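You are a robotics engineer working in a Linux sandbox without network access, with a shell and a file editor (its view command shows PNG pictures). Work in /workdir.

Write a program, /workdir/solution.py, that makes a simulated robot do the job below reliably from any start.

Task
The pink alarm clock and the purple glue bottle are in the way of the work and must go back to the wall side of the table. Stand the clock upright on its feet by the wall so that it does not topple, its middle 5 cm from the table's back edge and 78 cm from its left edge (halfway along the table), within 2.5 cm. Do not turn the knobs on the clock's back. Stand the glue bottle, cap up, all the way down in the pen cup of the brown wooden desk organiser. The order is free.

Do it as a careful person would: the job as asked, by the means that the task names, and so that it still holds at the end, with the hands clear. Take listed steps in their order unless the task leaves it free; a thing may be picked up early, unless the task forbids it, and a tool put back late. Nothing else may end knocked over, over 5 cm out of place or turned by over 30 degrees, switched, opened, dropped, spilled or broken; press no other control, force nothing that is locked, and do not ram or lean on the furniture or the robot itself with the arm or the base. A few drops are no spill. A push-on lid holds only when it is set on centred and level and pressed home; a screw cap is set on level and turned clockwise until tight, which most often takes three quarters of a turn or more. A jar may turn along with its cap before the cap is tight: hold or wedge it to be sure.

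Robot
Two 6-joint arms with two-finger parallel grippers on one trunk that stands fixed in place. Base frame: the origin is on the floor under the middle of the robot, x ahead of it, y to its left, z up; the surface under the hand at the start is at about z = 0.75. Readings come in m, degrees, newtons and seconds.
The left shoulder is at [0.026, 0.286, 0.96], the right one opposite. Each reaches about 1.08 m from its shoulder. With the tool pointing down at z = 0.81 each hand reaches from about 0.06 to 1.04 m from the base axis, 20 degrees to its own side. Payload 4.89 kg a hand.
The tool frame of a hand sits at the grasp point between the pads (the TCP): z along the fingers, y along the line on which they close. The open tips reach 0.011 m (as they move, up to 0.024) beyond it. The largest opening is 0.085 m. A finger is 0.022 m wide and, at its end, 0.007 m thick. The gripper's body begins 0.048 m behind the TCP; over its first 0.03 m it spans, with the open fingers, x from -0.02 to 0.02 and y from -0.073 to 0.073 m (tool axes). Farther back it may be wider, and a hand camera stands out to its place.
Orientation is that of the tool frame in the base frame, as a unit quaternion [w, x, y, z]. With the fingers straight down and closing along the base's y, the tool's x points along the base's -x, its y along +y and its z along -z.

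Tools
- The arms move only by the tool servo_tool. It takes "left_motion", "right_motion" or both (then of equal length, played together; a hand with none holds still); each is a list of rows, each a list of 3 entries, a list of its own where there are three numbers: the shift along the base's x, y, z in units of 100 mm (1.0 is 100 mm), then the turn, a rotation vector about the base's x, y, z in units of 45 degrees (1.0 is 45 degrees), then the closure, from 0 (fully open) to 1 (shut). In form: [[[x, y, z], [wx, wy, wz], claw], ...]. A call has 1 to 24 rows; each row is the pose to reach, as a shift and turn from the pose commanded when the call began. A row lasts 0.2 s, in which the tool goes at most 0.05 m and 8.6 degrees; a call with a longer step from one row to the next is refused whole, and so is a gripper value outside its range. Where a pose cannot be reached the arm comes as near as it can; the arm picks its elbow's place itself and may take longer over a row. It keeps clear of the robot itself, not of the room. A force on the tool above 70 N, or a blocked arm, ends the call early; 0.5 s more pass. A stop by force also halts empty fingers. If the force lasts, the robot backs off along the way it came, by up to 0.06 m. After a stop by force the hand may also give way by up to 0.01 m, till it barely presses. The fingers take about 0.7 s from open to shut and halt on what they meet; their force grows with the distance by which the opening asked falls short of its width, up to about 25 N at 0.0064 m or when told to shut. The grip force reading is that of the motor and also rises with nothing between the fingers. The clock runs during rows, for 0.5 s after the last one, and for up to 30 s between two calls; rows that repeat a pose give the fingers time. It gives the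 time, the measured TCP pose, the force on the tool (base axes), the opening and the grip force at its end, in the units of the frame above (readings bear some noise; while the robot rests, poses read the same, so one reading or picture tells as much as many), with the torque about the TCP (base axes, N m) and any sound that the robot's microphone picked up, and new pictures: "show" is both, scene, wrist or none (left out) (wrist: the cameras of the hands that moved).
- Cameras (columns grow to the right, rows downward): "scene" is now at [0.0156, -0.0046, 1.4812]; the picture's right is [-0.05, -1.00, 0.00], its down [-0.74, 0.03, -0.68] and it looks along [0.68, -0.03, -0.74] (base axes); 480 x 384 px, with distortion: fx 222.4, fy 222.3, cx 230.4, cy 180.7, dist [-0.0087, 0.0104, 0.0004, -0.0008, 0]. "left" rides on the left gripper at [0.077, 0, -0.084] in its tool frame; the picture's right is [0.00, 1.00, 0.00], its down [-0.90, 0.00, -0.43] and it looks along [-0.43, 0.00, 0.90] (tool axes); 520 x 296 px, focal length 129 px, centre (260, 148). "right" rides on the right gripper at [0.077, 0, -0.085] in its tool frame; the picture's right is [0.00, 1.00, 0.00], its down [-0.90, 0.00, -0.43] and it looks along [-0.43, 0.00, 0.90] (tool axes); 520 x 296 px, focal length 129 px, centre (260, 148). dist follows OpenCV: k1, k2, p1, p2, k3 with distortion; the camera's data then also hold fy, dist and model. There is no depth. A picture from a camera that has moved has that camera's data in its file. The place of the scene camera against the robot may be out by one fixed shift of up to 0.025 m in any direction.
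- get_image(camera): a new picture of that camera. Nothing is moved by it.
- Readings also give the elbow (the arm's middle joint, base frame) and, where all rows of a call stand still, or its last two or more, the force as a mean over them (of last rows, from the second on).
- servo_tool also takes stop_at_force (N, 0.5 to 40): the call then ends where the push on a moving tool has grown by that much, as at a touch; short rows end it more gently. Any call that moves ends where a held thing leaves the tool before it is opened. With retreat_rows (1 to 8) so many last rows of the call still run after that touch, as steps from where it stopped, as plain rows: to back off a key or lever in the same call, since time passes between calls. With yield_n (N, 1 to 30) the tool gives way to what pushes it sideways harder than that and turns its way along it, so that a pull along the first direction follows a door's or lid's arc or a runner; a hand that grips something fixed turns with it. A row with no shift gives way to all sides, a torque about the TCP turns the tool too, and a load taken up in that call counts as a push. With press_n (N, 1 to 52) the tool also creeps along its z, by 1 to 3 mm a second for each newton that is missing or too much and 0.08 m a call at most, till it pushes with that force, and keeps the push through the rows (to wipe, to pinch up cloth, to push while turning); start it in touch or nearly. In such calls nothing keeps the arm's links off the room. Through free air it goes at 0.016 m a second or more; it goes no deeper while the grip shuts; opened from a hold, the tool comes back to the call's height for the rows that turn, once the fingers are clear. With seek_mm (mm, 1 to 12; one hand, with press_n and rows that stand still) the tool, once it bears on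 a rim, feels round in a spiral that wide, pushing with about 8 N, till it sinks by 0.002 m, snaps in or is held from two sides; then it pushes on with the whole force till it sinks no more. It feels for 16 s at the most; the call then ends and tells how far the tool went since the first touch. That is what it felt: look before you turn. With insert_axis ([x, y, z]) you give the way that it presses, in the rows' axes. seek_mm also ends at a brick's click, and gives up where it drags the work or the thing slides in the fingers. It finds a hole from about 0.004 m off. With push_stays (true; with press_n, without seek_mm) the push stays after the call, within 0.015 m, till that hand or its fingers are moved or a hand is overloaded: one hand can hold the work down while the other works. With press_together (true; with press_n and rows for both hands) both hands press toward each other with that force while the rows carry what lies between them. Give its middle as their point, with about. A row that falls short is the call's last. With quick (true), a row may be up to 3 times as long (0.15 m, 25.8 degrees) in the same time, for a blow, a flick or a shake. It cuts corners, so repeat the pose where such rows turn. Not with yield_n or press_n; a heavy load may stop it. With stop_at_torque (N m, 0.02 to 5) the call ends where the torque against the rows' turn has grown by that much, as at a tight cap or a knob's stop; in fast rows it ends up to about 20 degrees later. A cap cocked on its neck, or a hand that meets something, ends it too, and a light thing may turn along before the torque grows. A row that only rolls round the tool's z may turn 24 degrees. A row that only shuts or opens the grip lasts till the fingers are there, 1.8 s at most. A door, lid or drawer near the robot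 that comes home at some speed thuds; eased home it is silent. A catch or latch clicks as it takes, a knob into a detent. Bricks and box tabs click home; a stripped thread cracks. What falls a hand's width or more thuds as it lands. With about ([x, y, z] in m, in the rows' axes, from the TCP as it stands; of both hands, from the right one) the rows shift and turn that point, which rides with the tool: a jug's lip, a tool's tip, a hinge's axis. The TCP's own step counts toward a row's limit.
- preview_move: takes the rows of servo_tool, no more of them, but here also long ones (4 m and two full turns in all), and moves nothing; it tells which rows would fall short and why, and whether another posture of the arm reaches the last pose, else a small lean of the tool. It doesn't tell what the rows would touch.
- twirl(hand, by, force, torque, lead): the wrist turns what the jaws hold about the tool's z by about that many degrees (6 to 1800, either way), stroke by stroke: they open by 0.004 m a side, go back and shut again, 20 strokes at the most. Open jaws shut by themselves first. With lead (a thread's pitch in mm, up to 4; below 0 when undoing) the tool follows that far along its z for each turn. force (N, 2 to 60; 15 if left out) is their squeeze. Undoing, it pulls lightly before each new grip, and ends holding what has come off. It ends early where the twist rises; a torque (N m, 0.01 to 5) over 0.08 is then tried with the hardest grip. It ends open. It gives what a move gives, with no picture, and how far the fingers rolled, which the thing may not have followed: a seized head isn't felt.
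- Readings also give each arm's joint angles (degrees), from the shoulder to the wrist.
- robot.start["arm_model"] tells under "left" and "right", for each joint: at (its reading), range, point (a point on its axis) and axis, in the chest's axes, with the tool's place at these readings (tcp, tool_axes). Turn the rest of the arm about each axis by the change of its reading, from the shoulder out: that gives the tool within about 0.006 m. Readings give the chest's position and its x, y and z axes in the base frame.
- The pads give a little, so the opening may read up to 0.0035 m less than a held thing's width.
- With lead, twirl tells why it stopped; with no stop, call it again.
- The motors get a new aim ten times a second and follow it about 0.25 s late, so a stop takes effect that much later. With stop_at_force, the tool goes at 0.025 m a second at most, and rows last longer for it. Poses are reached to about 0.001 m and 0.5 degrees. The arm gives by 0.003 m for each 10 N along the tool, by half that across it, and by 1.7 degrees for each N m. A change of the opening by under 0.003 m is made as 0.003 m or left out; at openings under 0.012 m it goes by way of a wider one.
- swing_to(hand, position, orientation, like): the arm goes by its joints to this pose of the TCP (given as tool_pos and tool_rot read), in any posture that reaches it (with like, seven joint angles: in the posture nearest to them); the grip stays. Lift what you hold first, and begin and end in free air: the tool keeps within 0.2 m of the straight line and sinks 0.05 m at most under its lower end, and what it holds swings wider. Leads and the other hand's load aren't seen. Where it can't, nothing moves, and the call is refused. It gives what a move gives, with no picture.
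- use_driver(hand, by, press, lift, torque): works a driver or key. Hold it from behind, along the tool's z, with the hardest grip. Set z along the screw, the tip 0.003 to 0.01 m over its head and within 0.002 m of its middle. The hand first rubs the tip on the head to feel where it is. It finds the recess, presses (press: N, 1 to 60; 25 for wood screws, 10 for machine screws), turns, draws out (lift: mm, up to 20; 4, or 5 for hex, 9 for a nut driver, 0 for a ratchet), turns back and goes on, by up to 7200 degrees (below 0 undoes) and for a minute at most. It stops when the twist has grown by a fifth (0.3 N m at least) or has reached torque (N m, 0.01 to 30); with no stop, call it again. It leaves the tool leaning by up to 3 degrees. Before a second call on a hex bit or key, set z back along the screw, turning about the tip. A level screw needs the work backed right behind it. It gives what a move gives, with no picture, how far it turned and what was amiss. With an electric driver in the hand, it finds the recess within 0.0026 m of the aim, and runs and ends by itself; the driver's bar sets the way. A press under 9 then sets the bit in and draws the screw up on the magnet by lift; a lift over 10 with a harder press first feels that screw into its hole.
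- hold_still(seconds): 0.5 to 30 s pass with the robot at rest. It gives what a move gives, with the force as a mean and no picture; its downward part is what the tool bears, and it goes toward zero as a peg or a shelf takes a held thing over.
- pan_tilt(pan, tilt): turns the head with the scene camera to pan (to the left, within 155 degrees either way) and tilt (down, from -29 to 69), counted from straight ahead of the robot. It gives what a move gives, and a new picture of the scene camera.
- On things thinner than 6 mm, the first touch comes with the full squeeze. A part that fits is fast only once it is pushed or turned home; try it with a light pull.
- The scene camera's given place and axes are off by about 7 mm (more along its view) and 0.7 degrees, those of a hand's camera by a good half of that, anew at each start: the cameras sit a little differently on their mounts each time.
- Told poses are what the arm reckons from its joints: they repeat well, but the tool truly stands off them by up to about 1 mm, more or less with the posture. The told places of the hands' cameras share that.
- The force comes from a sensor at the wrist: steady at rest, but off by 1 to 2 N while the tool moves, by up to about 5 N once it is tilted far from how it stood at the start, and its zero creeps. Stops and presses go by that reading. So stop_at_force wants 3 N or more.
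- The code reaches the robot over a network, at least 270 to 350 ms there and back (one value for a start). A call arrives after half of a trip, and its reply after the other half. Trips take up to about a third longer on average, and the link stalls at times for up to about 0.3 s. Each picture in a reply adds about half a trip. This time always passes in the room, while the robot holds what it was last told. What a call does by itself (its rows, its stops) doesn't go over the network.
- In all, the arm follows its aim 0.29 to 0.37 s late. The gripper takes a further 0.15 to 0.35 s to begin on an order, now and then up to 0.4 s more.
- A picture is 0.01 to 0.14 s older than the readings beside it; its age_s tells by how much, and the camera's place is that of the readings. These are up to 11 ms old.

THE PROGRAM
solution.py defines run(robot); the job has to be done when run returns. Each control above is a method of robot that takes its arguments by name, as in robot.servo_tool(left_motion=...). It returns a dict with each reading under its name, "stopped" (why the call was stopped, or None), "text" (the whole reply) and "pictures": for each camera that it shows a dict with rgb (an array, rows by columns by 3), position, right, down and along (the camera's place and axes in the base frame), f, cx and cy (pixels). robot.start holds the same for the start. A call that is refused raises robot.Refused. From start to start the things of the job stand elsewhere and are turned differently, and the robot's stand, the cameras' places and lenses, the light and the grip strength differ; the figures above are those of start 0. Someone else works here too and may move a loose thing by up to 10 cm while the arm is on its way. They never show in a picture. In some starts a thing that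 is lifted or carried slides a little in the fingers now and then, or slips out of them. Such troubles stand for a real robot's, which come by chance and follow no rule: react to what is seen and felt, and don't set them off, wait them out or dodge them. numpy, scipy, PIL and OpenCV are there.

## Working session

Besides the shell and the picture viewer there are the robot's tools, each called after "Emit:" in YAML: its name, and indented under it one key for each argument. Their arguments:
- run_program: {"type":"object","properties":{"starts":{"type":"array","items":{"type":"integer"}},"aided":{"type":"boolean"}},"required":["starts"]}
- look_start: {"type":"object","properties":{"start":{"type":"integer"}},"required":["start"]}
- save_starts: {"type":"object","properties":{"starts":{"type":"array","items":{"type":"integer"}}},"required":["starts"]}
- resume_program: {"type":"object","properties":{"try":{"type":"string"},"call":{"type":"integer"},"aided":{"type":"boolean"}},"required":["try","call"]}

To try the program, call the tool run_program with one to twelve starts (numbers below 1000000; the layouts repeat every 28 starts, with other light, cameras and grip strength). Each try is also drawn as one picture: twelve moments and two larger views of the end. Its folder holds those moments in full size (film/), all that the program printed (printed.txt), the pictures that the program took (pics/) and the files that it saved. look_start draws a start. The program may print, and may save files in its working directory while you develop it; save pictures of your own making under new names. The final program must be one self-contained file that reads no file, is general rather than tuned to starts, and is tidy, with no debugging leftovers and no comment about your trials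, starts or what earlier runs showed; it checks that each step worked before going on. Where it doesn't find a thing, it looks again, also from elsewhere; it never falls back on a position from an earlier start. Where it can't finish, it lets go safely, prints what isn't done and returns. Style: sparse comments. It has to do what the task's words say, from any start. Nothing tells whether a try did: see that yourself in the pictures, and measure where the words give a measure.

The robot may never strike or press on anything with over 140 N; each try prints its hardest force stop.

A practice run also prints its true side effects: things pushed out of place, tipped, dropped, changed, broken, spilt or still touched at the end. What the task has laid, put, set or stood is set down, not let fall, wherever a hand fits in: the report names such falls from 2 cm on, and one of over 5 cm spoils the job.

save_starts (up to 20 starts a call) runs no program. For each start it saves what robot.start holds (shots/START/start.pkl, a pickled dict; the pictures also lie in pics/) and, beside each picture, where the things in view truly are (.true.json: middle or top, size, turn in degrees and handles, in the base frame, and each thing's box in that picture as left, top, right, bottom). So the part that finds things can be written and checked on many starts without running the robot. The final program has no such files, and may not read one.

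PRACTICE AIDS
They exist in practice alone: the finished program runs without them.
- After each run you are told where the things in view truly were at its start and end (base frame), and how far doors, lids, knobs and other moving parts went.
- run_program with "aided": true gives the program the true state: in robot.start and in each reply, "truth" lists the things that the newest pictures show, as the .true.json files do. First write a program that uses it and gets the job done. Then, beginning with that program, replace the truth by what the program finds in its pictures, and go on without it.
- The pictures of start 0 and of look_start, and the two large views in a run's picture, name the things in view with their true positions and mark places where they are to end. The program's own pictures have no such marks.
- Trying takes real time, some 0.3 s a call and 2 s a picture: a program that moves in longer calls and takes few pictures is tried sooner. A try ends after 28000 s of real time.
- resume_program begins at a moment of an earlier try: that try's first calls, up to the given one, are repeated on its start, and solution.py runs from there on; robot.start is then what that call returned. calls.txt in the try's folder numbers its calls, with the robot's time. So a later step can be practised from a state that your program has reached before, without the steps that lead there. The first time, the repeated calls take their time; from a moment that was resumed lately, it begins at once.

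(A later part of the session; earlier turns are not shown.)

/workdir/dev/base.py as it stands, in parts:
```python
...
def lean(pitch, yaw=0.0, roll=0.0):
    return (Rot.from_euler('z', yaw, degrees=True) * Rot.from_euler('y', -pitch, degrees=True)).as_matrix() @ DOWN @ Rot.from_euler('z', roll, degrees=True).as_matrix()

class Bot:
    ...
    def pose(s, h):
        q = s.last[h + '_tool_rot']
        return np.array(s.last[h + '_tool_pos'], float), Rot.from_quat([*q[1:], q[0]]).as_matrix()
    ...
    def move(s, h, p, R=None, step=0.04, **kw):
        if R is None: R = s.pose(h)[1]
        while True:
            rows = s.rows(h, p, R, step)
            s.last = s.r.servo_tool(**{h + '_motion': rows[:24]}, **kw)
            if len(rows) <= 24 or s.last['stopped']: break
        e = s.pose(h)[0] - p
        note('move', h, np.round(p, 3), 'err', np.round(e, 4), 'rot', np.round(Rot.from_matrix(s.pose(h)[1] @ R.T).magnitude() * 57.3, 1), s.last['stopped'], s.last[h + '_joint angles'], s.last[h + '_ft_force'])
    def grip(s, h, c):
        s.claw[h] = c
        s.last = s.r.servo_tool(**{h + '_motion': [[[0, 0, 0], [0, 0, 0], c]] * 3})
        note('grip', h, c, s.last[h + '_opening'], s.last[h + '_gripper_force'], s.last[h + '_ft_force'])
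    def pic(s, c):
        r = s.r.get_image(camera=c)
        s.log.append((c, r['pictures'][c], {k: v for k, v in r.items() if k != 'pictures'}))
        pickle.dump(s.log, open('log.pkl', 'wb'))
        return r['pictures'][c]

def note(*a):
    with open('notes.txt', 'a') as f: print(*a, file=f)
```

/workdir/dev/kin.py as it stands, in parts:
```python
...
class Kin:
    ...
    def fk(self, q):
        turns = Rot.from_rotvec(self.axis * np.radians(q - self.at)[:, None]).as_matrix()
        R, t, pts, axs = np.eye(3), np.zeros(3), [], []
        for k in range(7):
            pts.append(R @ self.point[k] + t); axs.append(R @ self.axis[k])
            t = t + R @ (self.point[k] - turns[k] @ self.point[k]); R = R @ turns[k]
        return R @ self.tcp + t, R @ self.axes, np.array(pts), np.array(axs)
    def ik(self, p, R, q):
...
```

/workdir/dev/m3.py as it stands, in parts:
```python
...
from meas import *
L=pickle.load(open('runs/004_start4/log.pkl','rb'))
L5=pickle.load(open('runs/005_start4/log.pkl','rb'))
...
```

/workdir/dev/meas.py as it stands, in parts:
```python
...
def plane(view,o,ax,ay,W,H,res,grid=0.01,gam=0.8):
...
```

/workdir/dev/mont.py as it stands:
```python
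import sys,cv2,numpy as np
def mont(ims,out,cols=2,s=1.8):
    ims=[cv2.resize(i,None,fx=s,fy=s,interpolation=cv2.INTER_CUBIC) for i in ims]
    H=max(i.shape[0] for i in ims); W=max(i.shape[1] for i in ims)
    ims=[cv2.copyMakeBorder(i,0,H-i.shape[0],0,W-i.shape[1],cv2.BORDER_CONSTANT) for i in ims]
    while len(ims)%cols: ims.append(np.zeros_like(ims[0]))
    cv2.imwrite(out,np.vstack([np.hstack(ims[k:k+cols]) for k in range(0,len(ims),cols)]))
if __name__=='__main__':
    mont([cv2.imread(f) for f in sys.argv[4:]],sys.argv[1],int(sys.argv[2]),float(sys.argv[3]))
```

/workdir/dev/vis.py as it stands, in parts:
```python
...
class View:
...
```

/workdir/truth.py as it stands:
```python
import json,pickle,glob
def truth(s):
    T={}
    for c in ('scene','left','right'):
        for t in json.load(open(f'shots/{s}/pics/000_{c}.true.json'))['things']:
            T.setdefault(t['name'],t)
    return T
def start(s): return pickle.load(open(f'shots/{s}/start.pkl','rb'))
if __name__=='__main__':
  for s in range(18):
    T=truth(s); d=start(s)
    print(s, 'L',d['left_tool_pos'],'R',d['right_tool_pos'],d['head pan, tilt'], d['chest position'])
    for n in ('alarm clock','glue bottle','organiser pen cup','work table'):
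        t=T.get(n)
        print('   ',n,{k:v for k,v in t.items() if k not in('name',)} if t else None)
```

```bash
cd /workdir; python3 - <<'E'
import pickle,sys
sys.path[:0]=['dev','.']
from mont import mont
import numpy as np
ims=[]
for s,idx in ((5,(22,23,24)),(6,(4,5,6)),(3,(4,5,6))):
    L=pickle.load(open(f'runs/007_start{s}/log.pkl','rb'))
    for i in idx:
        l=L[i]; ims.append(np.ascontiguousarray(l[1]['rgb'][:,:,::-1]))
        print(s,i,l[0],np.round(l[1]['position'],3),[ {k:v for k,v in t.items() if k!='box'} for t in l[2]['truth'] if t['name'] in (('alarm clock',) if s==5 else ('glue bottle',))])
mont(ims,'/tmp/a.png',3,1.25)
E
ls runs/007_start5 runs/007_start5/film; cat runs/007_start5/printed.txt | tail -20
```

```text
5 22 left [0.78  0.128 0.929] [{'name': 'alarm clock', 'centre': [0.544, -0.095, 0.783], 'size': [0.083, 0.052, 0.144], 'yaw': -98.0, 'tilt': 88, 'foot_top_z': [0.741, 0.826]}]
5 23 left [0.829 0.128 0.908] [{'name': 'alarm clock', 'centre': [0.544, -0.095, 0.783], 'size': [0.083, 0.052, 0.144], 'yaw': -98.0, 'tilt': 88, 'foot_top_z': [0.741, 0.826]}]
5 24 left [0.83  0.128 0.87 ] [{'name': 'alarm clock', 'centre': [0.544, -0.095, 0.783], 'size': [0.083, 0.052, 0.144], 'yaw': -98.0, 'tilt': 88, 'foot_top_z': [0.741, 0.826]}]
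6 4 right [0.193 0.129 0.878] [{'name': 'glue bottle', 'centre': [0.276, 0.215, 0.819], 'size': [0.031, 0.031, 0.137], 'yaw': 32.0, 'tilt': 0, 'foot_top_z': [0.75, 0.887]}]
6 5 right [0.193 0.129 1.049] [{'name': 'glue bottle', 'centre': [0.276, 0.216, 0.989], 'size': [0.031, 0.031, 0.137], 'yaw': 32.0, 'tilt': 0, 'foot_top_z': [0.92, 1.057]}]
6 6 right [0.385 0.039 1.048] [{'name': 'glue bottle', 'centre': [0.417, 0.139, 0.818], 'size': [0.031, 0.031, 0.137], 'yaw': 23.0, 'tilt': 0, 'foot_top_z': [0.75, 0.887]}]
3 4 right [0.321 0.072 0.879] [{'name': 'glue bottle', 'centre': [0.423, 0.136, 0.819], 'size': [0.031, 0.031, 0.137], 'yaw': 127.0, 'tilt': 0, 'foot_top_z': [0.75, 0.887]}]
3 5 right [0.321 0.073 1.049] [{'name': 'glue bottle', 'centre': [0.424, 0.137, 0.818], 'size': [0.031, 0.031, 0.137], 'yaw': 127.0, 'tilt': 0, 'foot_top_z': [0.75, 0.887]}]
3 6 right [ 0.786 -0.179  1.047] [{'name': 'glue bottle', 'centre': [0.424, 0.137, 0.818], 'size': [0.031, 0.031, 0.137], 'yaw': 127.0, 'tilt': 0, 'foot_top_z': [0.75, 0.887]}]
runs/007_start5:
calls.txt
film
film.png
log.pkl
notes.txt
pics
printed.txt
solution.py

runs/007_start5/film:
00_0s.png
01_6s.png
02_18s.png
03_23s.png
04_34s.png
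05_40s.png
06_51s.png
07_57s.png
08_72s.png
09_79s.png
10_92s.png
11_96s.png
```

View /tmp/a.png

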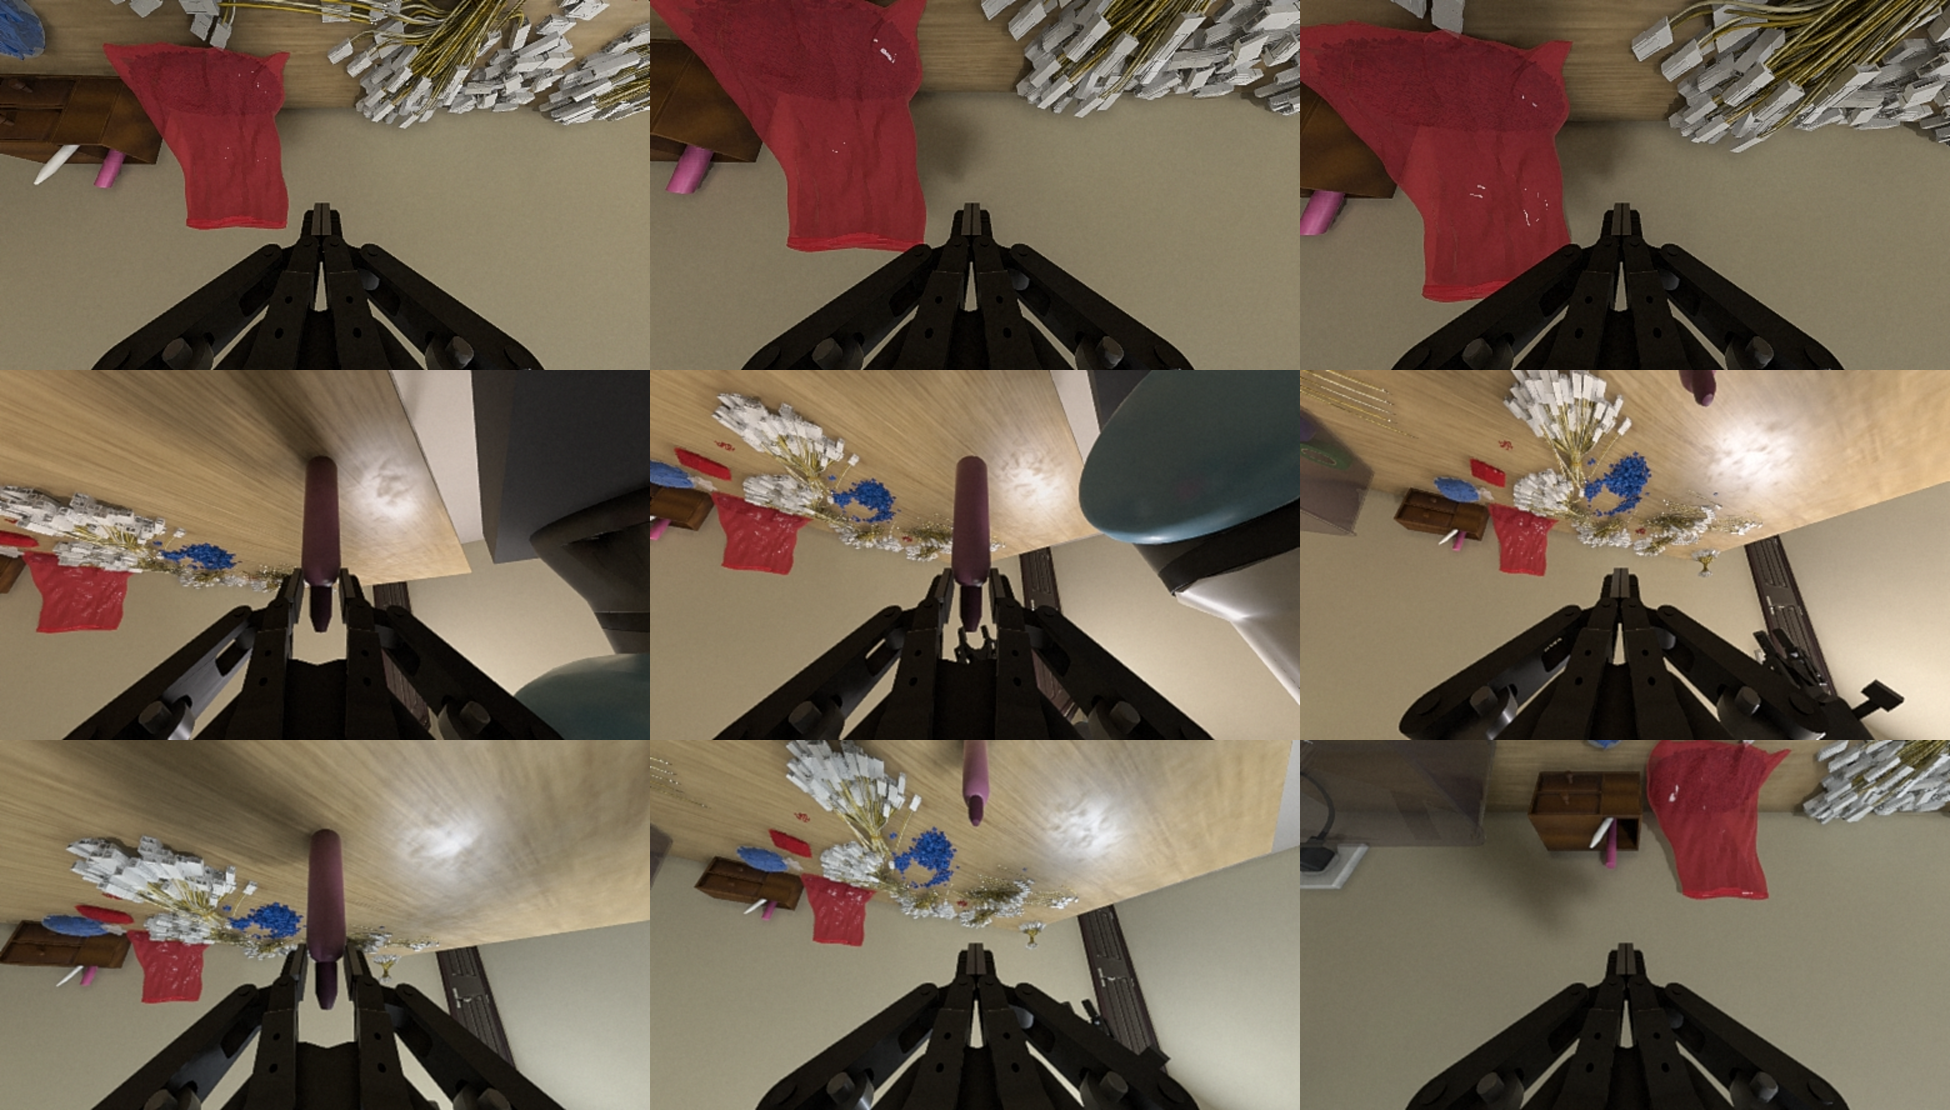

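```bash
cd /workdir; python3 dev/meas.py >/dev/null; python3 -c "
import cv2
a=cv2.imread('/tmp/a.png'); print(a.shape); cv2.imwrite('/tmp/a.png',cv2.resize(a,None,fx=.8,fy=.8,interpolation=cv2.INTER_AREA))"
```

```text
(1600, 1800, 3)
```

View /tmp/a.png

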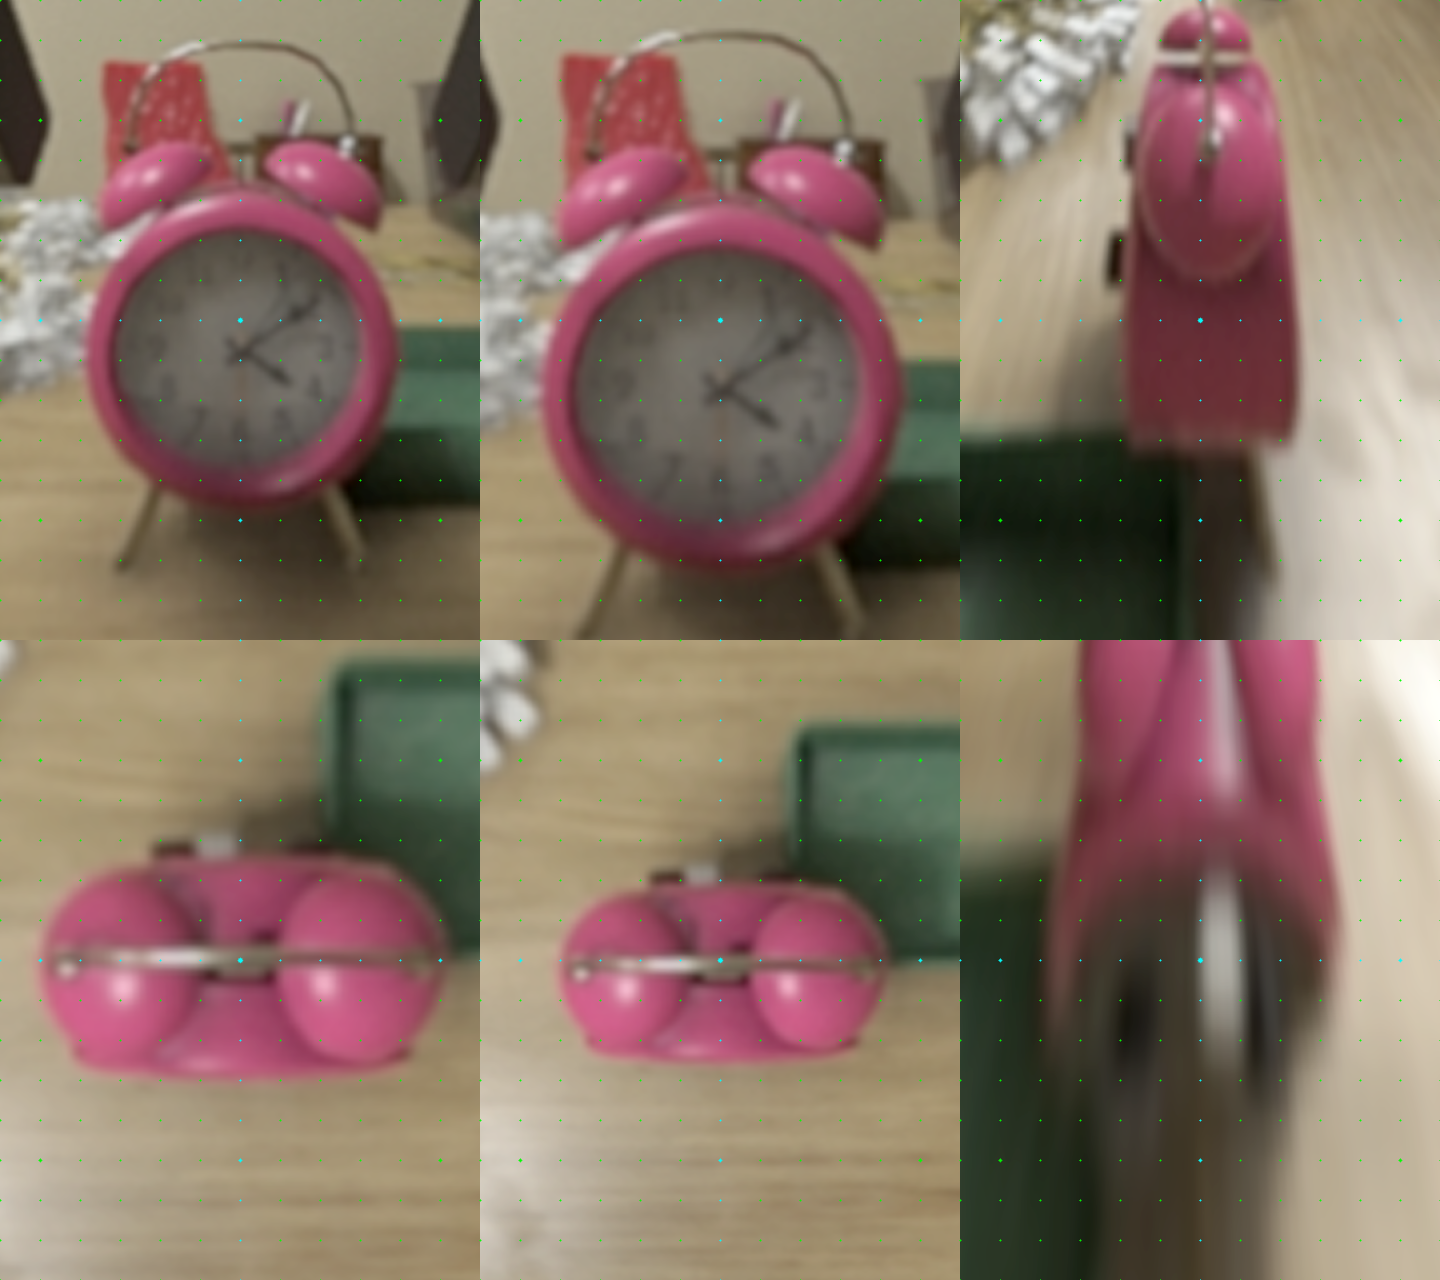

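```bash
cd /workdir; python3 - <<'E'
import sys; sys.path[:0]=['dev','.']
import truth, numpy as np
from kin import Kin
from base import lean
np.set_printoptions(precision=3,suppress=True)
d=truth.start(0)
K=Kin(d,'right')
q=np.array([0,30,0,90,120,90,0.])
p,R,pts,ax=K.fk(q)
print(p,R[:,2]); print(np.c_[pts,ax])
q=np.array([-5.6, -27.8, 0.0, 158.9, 179.1, 85.7, -3.8]); p,R,pts,ax=K.fk(q); print(p,R[:,2]); print(np.c_[pts,ax])
for hand in ('right','left'):
  K=Kin(d,hand)
  for c in ((.46,-.291),(.46,-.2),(.46,-.04),(.36,-.29),(.51,-.29)):
    out=[]
    for L in (30,40,50,60):
        R=lean(L); e=[]
        for back,up in((0,0),(.06,0),(.06,.1),(0,.12)):
            p=np.r_[c[0]-.009,c[1],.814+up]-back*R[:,2]
            q,err=K.ik(p,R,[0,30,0,100,160,90,0]); e.append(int(q[3]) if err<1e-3 else -1)
        out.append(e)
    print(hand,c,out)
E
cat > solution.py <<'E'
exec(open('/workdir/dev/base.py').read())
import pprint
def run(robot):
    b = Bot(robot)
    T = {t['name']: t for t in robot.start['truth']}
    def look(c):
        b.pic(c)
        for t in b.log[-1][2]['truth']:
            T[t['name']] = t
        t = T['alarm clock']; note('   ', t['centre'], t['yaw'], t['tilt'])
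    def prev(h, p, R):
        p0, R0 = b.pose(h)
        r = robot.preview_move(**{h + '_motion': [[((np.array(p) - p0) * 10).tolist(), (Rot.from_matrix(R @ R0.T).as_rotvec(degrees=True) / 45).tolist(), 0]]})
        note('PREV', p, {k: v for k, v in r.items() if k != 'truth'})
    prev('right', [0.6, -0.3, 1.0], lean(20))
    prev('right', [0.405, -0.291, 0.853], lean(50))
    prev('right', [0.2, 0.1, 0.9], lean(60))
    prev('right', b.pose('left')[0] + [0, -0.05, 0], lean(0))
    prev('right', [1.3, -0.3, 0.9], lean(0))
    b.move('right', [0.6, -0.5, 1.15], lean(20))
    h = 'left'
    look('scene')
    R = lean(50)
    p = np.array(T['alarm clock']['centre']) + [-0.009, 0, -0.007]
    b.move(h, p - 0.07 * R[:, 2] + [0, 0, 0.12], R)
    for k in range(3):
        b.last = robot.servo_tool(left_motion=[[[0, 0, 0], [0, 0, 0], 0]]); note('zero', b.last['left_tool_pos'], b.last['left_tool_rot'])
    for k in range(8):
        b.last = robot.servo_tool(left_motion=[[[0, 0.005 if k < 4 else -0.005, 0], [0, 0, 0], 0]]); note('small', b.last['left_tool_pos'], b.last['left_tool_rot'])
    for k in range(6):
        b.last = robot.servo_tool(left_motion=[[[0.2 * (-1) ** k, 0, -0.2 * (-1) ** k], [0, 0, 0], 0]]); note('big', b.last['left_tool_pos'], b.last['left_tool_rot'])
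    for up, dy, yaw in [(0.012, 0.002, 0), (0.012, -0.003, 0), (0.012, 0, 6), (0, 0.0015, 0), (0, -0.0025, 0), (0.012, 0.0045, 0), (0, 0.004, 0)]:
        look(h)
        t = T['alarm clock']
        if t['tilt'] > 10: break
        R = lean(50, t['yaw'] + 90 + yaw)
        p = np.array(t['centre']) + [-0.009, dy, -0.007]
        note('TEST', up, dy, yaw)
        b.move(h, p - 0.06 * R[:, 2] + [0, 0, up], R); look(h)
        b.move(h, p + [0, 0, up], R, 0.008); look(h)
        if up: b.move(h, p, R, 0.004); look(h)
        b.grip(h, 1.0); look(h); b.grip(h, 0)
        b.move(h, b.pose(h)[0] - 0.06 * R[:, 2], R, 0.01)
    look(h)
E
```

```text
[ 0.712 -0.286  0.89 ] [-0.  0. -1.]
[[ 0.06  -0.42   0.96   0.     0.     1.   ]
 [ 0.06  -0.282  0.96   0.     1.     0.   ]
 [ 0.06  -0.282  0.96   0.     0.     0.   ]
 [ 0.272 -0.413  1.328  0.     1.     0.   ]
 [ 0.612 -0.413  1.132 -0.    -1.    -0.   ]
 [ 0.612 -0.286  1.132 -1.     0.     0.   ]
 [ 0.712 -0.286  1.032 -0.     0.    -1.   ]]
[ 0.417 -0.302  0.991] [ 0.745  0.002 -0.667]
[[ 0.06  -0.42   0.96   0.     0.     1.   ]
 [ 0.073 -0.283  0.96   0.098  0.995  0.   ]
 [ 0.073 -0.283  0.96   0.     0.     0.   ]
 [-0.137 -0.394  1.336  0.098  0.995  0.   ]
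 [ 0.157 -0.423  1.078 -0.098 -0.995 -0.   ]
 [ 0.17  -0.296  1.078 -0.666  0.065 -0.743]
 [ 0.311 -0.303  1.086  0.745  0.002 -0.667]]
right (0.46, -0.291) [[154, 157, 148, 148], [158, 163, 156, 154], [158, -1, -1, 159], [-1, -1, -1, 162]]
right (0.46, -0.2) [[146, 149, 141, 141], [149, 154, 148, 146], [150, 156, 154, 150], [148, 154, 157, 152]]
right (0.46, -0.04) [[128, 130, 124, 124], [130, 133, 129, 128], [131, 135, 133, 130], [129, 134, 135, 131]]
right (0.36, -0.29) [[-1, -1, 155, 158], [-1, -1, 163, -1], [-1, -1, -1, -1], [-1, -1, -1, -1]]
right (0.51, -0.29) [[147, 150, 143, 142], [150, 156, 150, 147], [151, 159, 157, 152], [150, -1, 162, 155]]
left (0.46, -0.291) [[73, 75, 70, 69], [76, 78, 74, 73], [76, 80, 78, 75], [75, 79, 79, 76]]
left (0.46, -0.2) [[91, 93, 88, 88], [93, 96, 92, 91], [94, 97, 96, 93], [93, 97, 97, 94]]
left (0.46, -0.04) [[117, 119, 114, 113], [119, 122, 118, 117], [120, 123, 122, 119], [118, 123, 123, 120]]
left (0.36, -0.29) [[81, 81, 76, 76], [82, 83, 79, 79], [82, 84, 82, 81], [82, 84, 83, 82]]
left (0.51, -0.29) [[69, 71, 66, 65], [71, 74, 71, 69], [72, 77, 75, 72], [71, 76, 76, 72]]
```

Emit:
run_program:
  starts: [4]
  aided: true

```text
start 4: the program ran to its end; ended at 122 s after 97 calls; force stops 0; side effects: none; picture: runs/008_start4/film.png
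truly, at the start (base frame, m): alarm clock middle [0.46, -0.091, 0.821], turned -90.0 degrees; work table middle [0.599, 0.12, 0.375], turned -90.0 degrees; glue bottle middle [0.392, 0.139, 0.818], turned -168.0 degrees; organiser pen cup top [0.966, -0.134, 0.754], turned -90.0 degrees; checker test key middle [0.588, -0.335, 0.794], slid to -0.0 (shut 0.0, open 0.003); checker power switch middle [0.588, -0.297, 0.791], turned to -12.0 degrees (shut -12.0, open 12.0); clip checker middle [0.615, -0.335, 0.778], turned -90.0 degrees; retainer clip middle [0.628, 0.193, 0.776], turned 36.0 degrees; flexible wire lead middle [0.678, -0.312, 0.754], turned -178.0 degrees; flexible wire lead middle [0.691, -0.318, 0.754], turned 179.0 degrees; flexible wire lead middle [0.704, -0.324, 0.754], turned 177.0 degrees; flexible wire lead middle [0.717, -0.33, 0.754], turned 175.0 degrees; retainer clip middle [0.594, 0.203, 0.767], turned -91.0 degrees; flexible wire lead middle [0.73, -0.312, 0.754], turned 173.0 degrees; smoky storage box middle [0.835, -0.415, 0.825], turned -90.0 degrees; insulating tape roll middle [0.8, -0.34, 0.763], turned -90.0 degrees
truly, at the end (base frame, m): alarm clock middle [0.47, -0.09, 0.821], turned -91.0 degrees; work table middle [0.599, 0.12, 0.375], turned -90.0 degrees; glue bottle middle [0.392, 0.139, 0.818], turned -168.0 degrees; organiser pen cup top [0.966, -0.134, 0.754], turned -90.0 degrees; clock alarm knob middle [0.493, -0.074, 0.813], turned to -0.0 degrees (shut 0.0, open 360.0); clock time knob middle [0.492, -0.106, 0.813], turned to -0.0 degrees (shut 0.0, open 360.0); pass tray middle [0.504, -0.202, 0.763], turned -90.0 degrees; flexible wire lead middle [0.575, 0.01, 0.783], turned 122.0 degrees; flexible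 wire lead middle [0.601, 0.01, 0.775], turned 135.0 degrees; banded lead hank middle [0.611, 0.042, 0.769], turned -90.0 degrees; flexible wire lead middle [0.541, 0.136, 0.754], turned 80.0 degrees; checker power switch middle [0.588, -0.297, 0.791], turned to -12.0 degrees (shut -12.0, open 12.0); checker test key middle [0.588, -0.335, 0.794], slid to -0.0 (shut 0.0, open 0.003); rework tray middle [0.503, -0.377, 0.763], turned -90.0 degrees; clip checker middle [0.615, -0.335, 0.778], turned -90.0 degrees; flexible wire lead middle [0.678, -0.312, 0.754], turned -178.0 degrees
truly, parts that move: checker test key slides from 0 (shut) to 3 (open) mm: -0 at the start, -0 to -0 on the way, -0 at the end; checker power switch turns from -12 (shut) to 12 (open) degrees: -12 at the start, -12 to -12 on the way, -12 at the end; clock alarm knob turns from 0 (shut) to 360 (open) degrees: -0 at the start, -0 to -0 on the way, -0 at the end; clock time knob turns from 0 (shut) to 360 (open) degrees: -0 at the start, -0 to -0 on the way, -0 at the end
```

```bash
cd /workdir; sed -E 's/\[[-0-9., ]*, 0.0, [-0-9.]*, [-0-9.]*, [-0-9.]*, [-0-9.]*\]//' runs/008_start4/notes.txt | cut -c1-620
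```

```text
PREV [0.6, -0.3, 1.0] {'stopped': None, 'text': 'every row is in reach', 'every row is in reach': '', 'pictures': {}}
PREV [0.405, -0.291, 0.853] {'stopped': None, 'text': "right hand would fall short: row 1 (row 1: the arm would meet the robot's body; short by 0.051 m and 8.0 degrees; no clear posture reaches the last pose from here; it does with the tool turned by [-10.0, 0.0, -11.0] degrees about the base axes)", 'right hand would fall short': "row 1 (row 1: the arm would meet the robot's body; short by 0.051 m and 8.0 degrees; no clear posture reaches the last pose from here; it does with the tool turned by [-10.0, 0.0, -11.0] degrees about the base axes)", 'pictures': {}}
PREV [0.2, 0.1, 0.9] {'stopped': None, 'text': "right hand would fall short: row 1 (row 1: the arm would meet the robot's body; short by 0.025 m and 2.0 degrees; no clear posture reaches the last pose from here; it does with the tool turned by [-7.0, 0.0, -13.0] degrees about the base axes)", 'right hand would fall short': "row 1 (row 1: the arm would meet the robot's body; short by 0.025 m and 2.0 degrees; no clear posture reaches the last pose from here; it does with the tool turned by [-7.0, 0.0, -13.0] degrees about the base axes)", 'pictures': {}}
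PREV [0.6832 0.1917 0.9926] {'stopped': None, 'text': 'right hand would fall short: row 1 (row 1: the arm would meet the other arm; short by 0.033 m and 0.0 degrees; no clear posture reaches the last pose from here; it does with the tool turned by [11.0, -11.0, 0.0] degrees about the base axes)', 'right hand would fall short': 'row 1 (row 1: the arm would meet the other arm; short by 0.033 m and 0.0 degrees; no clear posture reaches the last pose from here; it does with the tool turned by [11.0, -11.0, 0.0] degrees about the base axes)', 'pictures': {}}
PREV [1.3, -0.3, 0.9] {'stopped': None, 'text': 'right hand would fall short: row 1 (row 1: joint 3 at its end (1 is at the shoulder); short by 0.355 m and 0.0 degrees; no clear posture reaches the last pose from here)', 'right hand would fall short': 'row 1 (row 1: joint 3 at its end (1 is at the shoulder); short by 0.355 m and 0.0 degrees; no clear posture reaches the last pose from here)', 'pictures': {}}
move right [ 0.6  -0.5   1.15] err [-0.0003  0.0003  0.    ] rot 0.3 None  [0.0, 0.4, -0.1]
    [0.46, -0.091, 0.821] -90.0 0
move left [ 0.397 -0.091  0.979] err [-0.0002  0.0003  0.0006] rot 0.2 None  [1.0, -0.2, -0.5]
zero [0.3972, -0.0905, 0.9793] [0.424, 0.001, 0.906, -0.002]
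zero [0.3972, -0.0905, 0.9793] [0.424, 0.001, 0.906, -0.002]
zero [0.3972, -0.0905, 0.9793] [0.424, 0.001, 0.906, -0.002]
small [0.3972, -0.0905, 0.9793] [0.424, 0.001, 0.906, -0.002]
small [0.3973, -0.0896, 0.9795] [0.424, 0.0, 0.906, -0.001]
small [0.3972, -0.0896, 0.9795] [0.424, 0.001, 0.906, -0.002]
small [0.3971, -0.0884, 0.9794] [0.424, 0.001, 0.906, -0.002]
small [0.3971, -0.0884, 0.9794] [0.424, 0.001, 0.906, -0.002]
small [0.3971, -0.0897, 0.9793] [0.424, 0.001, 0.906, -0.002]
small [0.3971, -0.0896, 0.9793] [0.424, 0.001, 0.906, -0.002]
small [0.3973, -0.0905, 0.9794] [0.424, 0.001, 0.906, -0.002]
big [0.4174, -0.0904, 0.9588] [0.423, 0.0, 0.906, 0.0]
big [0.3975, -0.0901, 0.9792] [0.424, 0.0, 0.906, -0.001]
big [0.4173, -0.0904, 0.9593] [0.423, 0.0, 0.906, 0.0]
big [0.3973, -0.0903, 0.9788] [0.423, 0.0, 0.906, -0.001]
big [0.4173, -0.0904, 0.9594] [0.423, 0.0, 0.906, 0.0]
big [0.3972, -0.0903, 0.9792] [0.423, 0.0, 0.906, -0.001]
    [0.46, -0.091, 0.821] -90.0 0
TEST 0.012 0.002 0
move left [ 0.405 -0.089  0.865] err [-0.0001  0.0005 -0.0002] rot 0.1 None  [0.9, -0.9, 0.8]
    [0.46, -0.091, 0.821] -90.0 0
move left [ 0.451 -0.089  0.826] err [ 0.0002 -0.0006  0.0001] rot 0.1 None  [0.9, 0.8, -0.2]
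    [0.46, -0.091, 0.821] -90.0 0
move left [ 0.451 -0.089  0.814] err [ 0.0004  0.0003 -0.0004] rot 0.1 None  [0.6, -1.3, 0.0]
    [0.46, -0.091, 0.821] -90.0 0
grip left 1.0 0.0813 43.1 [0.9, -1.0, 0.0]
    [0.461, -0.089, 0.821] -91.0 0
grip left 0 0.0851 0.0 [0.8, -0.6, -0.2]
move left [ 0.405 -0.089  0.853] err [-0.0006 -0.0002 -0.0004] rot 0.1 None  [1.7, -0.3, -0.2]
    [0.461, -0.09, 0.821] -91.0 0
TEST 0.012 -0.003 0
move left [ 0.406 -0.092  0.865] err [-0.      0.0002  0.    ] rot 0.7 None  [1.1, -0.3, -0.2]
    [0.461, -0.09, 0.821] -91.0 0
move left [ 0.452 -0.093  0.826] err [ 0.0002 -0.0002  0.0002] rot 0.2 None  [0.0, 0.5, 0.8]
    [0.462, -0.091, 0.821] -93.0 0
move left [ 0.452 -0.093  0.814] err [ 0.0003 -0.0001  0.0001] rot 0.2 None  [0.4, -0.1, -0.1]
    [0.462, -0.092, 0.821] -93.0 0
grip left 1.0 0.0813 43.5 [1.1, 0.1, 0.4]
    [0.463, -0.094, 0.821] -92.0 0
grip left 0 0.0851 0.0 [0.7, -0.5, 0.4]
move left [ 0.406 -0.092  0.853] err [ 0.0001  0.0003 -0.0002] rot 0.4 None  [0.6, 0.6, -0.6]
    [0.462, -0.094, 0.821] -92.0 0
TEST 0.012 0 6
move left [ 0.407 -0.097  0.865] err [ 0.0005 -0.0003  0.0004] rot 0.2 None  [0.9, -0.2, -1.0]
    [0.462, -0.094, 0.821] -92.0 0
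move left [ 0.453 -0.094  0.826] err [-0.0003  0.0002 -0.0005] rot 0.2 None  [1.0, -0.6, 0.1]
    [0.462, -0.094, 0.821] -92.0 0
move left [ 0.453 -0.094  0.814] err [-0.0005 -0.0001  0.    ] rot 0.4 None  [0.4, 0.1, -0.1]
    [0.462, -0.094, 0.821] -92.0 0
grip left 1.0 0.0829 43.7 [0.2, 0.5, 0.5]
    [0.464, -0.095, 0.821] -92.0 0
grip left 0 0.0851 0.1 [0.7, 0.5, 0.1]
move left [ 0.407 -0.097  0.853] err [-0.0003  0.     -0.001 ] rot 0.2 None  [1.8, -1.0, 0.1]
    [0.464, -0.095, 0.821] -92.0 0
TEST 0 0.0015 0
move left [ 0.409 -0.092  0.853] err [-0.0003 -0.0002  0.0003] rot 0.2 None  [1.0, 0.1, -0.3]
    [0.464, -0.095, 0.821] -92.0 0
move left [ 0.455 -0.094  0.814] err [0.0004 0.0002 0.0001] rot 0.2 None  [0.6, 0.3, 0.5]
    [0.464, -0.095, 0.821] -92.0 0
grip left 1.0 0.0813 42.7 [0.8, 0.6, 0.2]
    [0.464, -0.094, 0.821] -92.0 0
grip left 0 0.0851 0.1 [0.8, 0.2, 0.2]
move left [ 0.409 -0.091  0.853] err [ 0.0002 -0.0002 -0.0007] rot 0.2 None  [1.7, 0.1, -0.3]
    [0.464, -0.094, 0.821] -92.0 0
TEST 0 -0.0025 0
move left [ 0.409 -0.095  0.853] err [ 0.0001 -0.0002  0.0003] rot 0.1 None  [1.7, -0.8, 0.0]
    [0.464, -0.094, 0.821] -92.0 0
move left [ 0.455 -0.096  0.814] err [ 0.      0.0003 -0.0002] rot 0.4 None  [0.0, 0.5, 0.5]
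    [0.466, -0.096, 0.821] -92.0 0
grip left 1.0 0.0813 43.1 [0.0, -0.2, 0.2]
    [0.466, -0.097, 0.821] -92.0 0
grip left 0 0.0851 0.0 [-0.2, -0.1, 0.1]
move left [ 0.409 -0.095  0.853] err [ 0.0002 -0.0001  0.    ] rot 0.4 None  [0.4, 0.0, 0.0]
    [0.466, -0.097, 0.821] -92.0 0
TEST 0.012 0.0045 0
move left [ 0.411 -0.091  0.865] err [ 0.0002 -0.     -0.0006] rot 0.4 None  [-0.1, -1.3, 0.3]
    [0.466, -0.097, 0.821] -92.0 0
move left [ 0.457 -0.092  0.826] err [-0.0005  0.0002 -0.0001] rot 0.2 None  [0.1, -0.7, 0.8]
    [0.467, -0.096, 0.821] -91.0 0
move left [ 0.457 -0.092  0.814] err [0.0004 0.0001 0.0004] rot 0.2 None  [0.3, -0.3, 0.7]
    [0.467, -0.095, 0.821] -91.0 0
grip left 1.0 0.0813 43.7 [0.5, 0.1, 0.7]
    [0.468, -0.093, 0.821] -92.0 0
grip left 0 0.0851 0.0 [0.6, -0.3, 0.3]
move left [ 0.411 -0.091  0.853] err [-0.0001 -0.0006 -0.0005] rot 0.4 None  [0.2, 0.1, 0.2]
    [0.468, -0.093, 0.821] -92.0 0
TEST 0 0.004 0
move left [ 0.413 -0.087  0.853] err [ 0.0004  0.0006 -0.0001] rot 0.3 None  [0.7, -0.5, -0.3]
    [0.468, -0.093, 0.821] -92.0 0
move left [ 0.459 -0.089  0.814] err [-0.0005 -0.0006  0.0002] rot 0.3 None  [-0.9, 0.1, -0.3]
    [0.469, -0.092, 0.821] -91.0 0
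grip left 1.0 0.0808 42.9 [-0.7, 0.4, 0.7]
    [0.47, -0.09, 0.821] -91.0 0
grip left 0 0.0851 0.0 [-0.1, -0.2, 0.1]
move left [ 0.412 -0.088  0.853] err [ 0.0007  0.0005 -0.0004] rot 0.5 None  [1.2, -0.1, -0.1]
    [0.47, -0.09, 0.821] -91.0 0
```

```bash
cd /workdir; python3 - <<'E'
import sys,pickle,glob; sys.path[:0]=['dev','.']
import numpy as np, cv2
from vis import *; from meas import plane
L=pickle.load(open('runs/008_start4/log.pkl','rb'))
v=View(L[0][1])
im=plane(v,[.6,.12,.75],[0,-1,0],[-1,0,0],1700,950,.001,grid=0.1,gam=.9)
T={}
for f in ['runs/008_start4/log.pkl','runs/006_start4/log.pkl','runs/004_start4/log.pkl']:
    for l in pickle.load(open(f,'rb')):
        for t in l[2].get('truth',[]):
            c=t.get('centre',t.get('top'))
            T.setdefault((t['name'],round(c[0],2),round(c[1],2)),t)
seen=set()
for (n,_,_),t in T.items():
    if n in('alarm clock','glue bottle') or 'knob' in n or 'cap' in n: continue
    c=t.get('centre',t.get('top')); s=t.get('size')
    if n not in seen or n not in('flexible wire lead','retainer clip'): print(n,np.round([c[0]-.599,c[1]-.12,c[2]],3),s,t.get('yaw'))
    seen.add(n)
    cv2.putText(im,n[:14],(int(850-(c[1]-.12)*1000)-30,int(475-(c[0]-.6)*1000)),0,.4,(255,255,0),1)
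cv2.imwrite('/tmp/a.png',im)
E
```

```text
work table [0.    0.    0.375] [1.56, 0.797, 0.75] -90.0
organiser pen cup [ 0.367 -0.254  0.754] [0.044, 0.048] -90.0
retainer clip [0.029 0.073 0.776] [0.008, 0.004, 0.009] 36.0
flexible wire lead [ 0.177 -0.034  0.788] [0.011, 0.008, 0.024] 141.0
stiff wire lead [0.141 0.262 0.769] [0.032, 0.047, 0.15] -173.0
stiff wire lead [0.142 0.276 0.765] [0.029, 0.024, 0.153] 159.0
pass tray [-0.096 -0.317  0.763] [0.166, 0.085, 0.026] -90.0
banded lead hank [ 0.012 -0.078  0.769] [0.156, 0.219, 0.038] -90.0
checker power switch [-0.011 -0.417  0.791] None None
checker test key [-0.011 -0.455  0.794] None None
rework tray [-0.096 -0.497  0.763] [0.166, 0.085, 0.026] -90.0
clip checker [ 0.016 -0.455  0.778] [0.13, 0.1, 0.057] -90.0
stiff wire lead [0.095 0.346 0.775] [0.041, 0.033, 0.145] -179.0
stiff wire lead [0.096 0.32  0.77 ] [0.07, 0.034, 0.133] -11.0
stiff wire lead [0.078 0.333 0.763] [0.024, 0.047, 0.146] 20.0
stiff wire lead [0.095 0.357 0.771] [0.026, 0.038, 0.148] -176.0
stiff wire lead [0.108 0.329 0.77 ] [0.033, 0.03, 0.148] -167.0
ballpoint pen [ 0.347 -0.264  0.82 ] [0.008, 0.008, 0.141] -90.0
pink marker [ 0.384 -0.27   0.819] [0.015, 0.014, 0.13] -90.0
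organiser upper drawer [ 0.364 -0.327  0.812] None None
desk organiser [ 0.367 -0.301  0.796] [0.15, 0.06, 0.092] -90.0
knotted bag of clips [ 0.268 -0.266  0.765] None None
big bag of terminal locks [ 0.361 -0.126  0.801] None None
organiser lower drawer [ 0.364 -0.327  0.768] None None
small bag of terminal locks [ 0.177 -0.195  0.759] None None
insulating tape roll [ 0.266 -0.455  0.763] [0.058, 0.058, 0.018] -90.0
pink marker [ 0.388 -0.27   0.82 ] [0.015, 0.014, 0.13] -90.0
organiser upper drawer [ 0.367 -0.327  0.813] None None
organiser pen cup [ 0.37  -0.255  0.754] [0.044, 0.048] -91.0
banded lead hank [0.294 0.107 0.774] [0.197, 0.213, 0.048] -90.0
smoky storage box [ 0.236 -0.535  0.825] [0.27, 0.18, 0.15] -90.0
insulating tape roll [ 0.201 -0.46   0.763] [0.058, 0.058, 0.018] -90.0
insulating tape roll [ 0.206 -0.527  0.763] [0.058, 0.058, 0.018] -90.0
```

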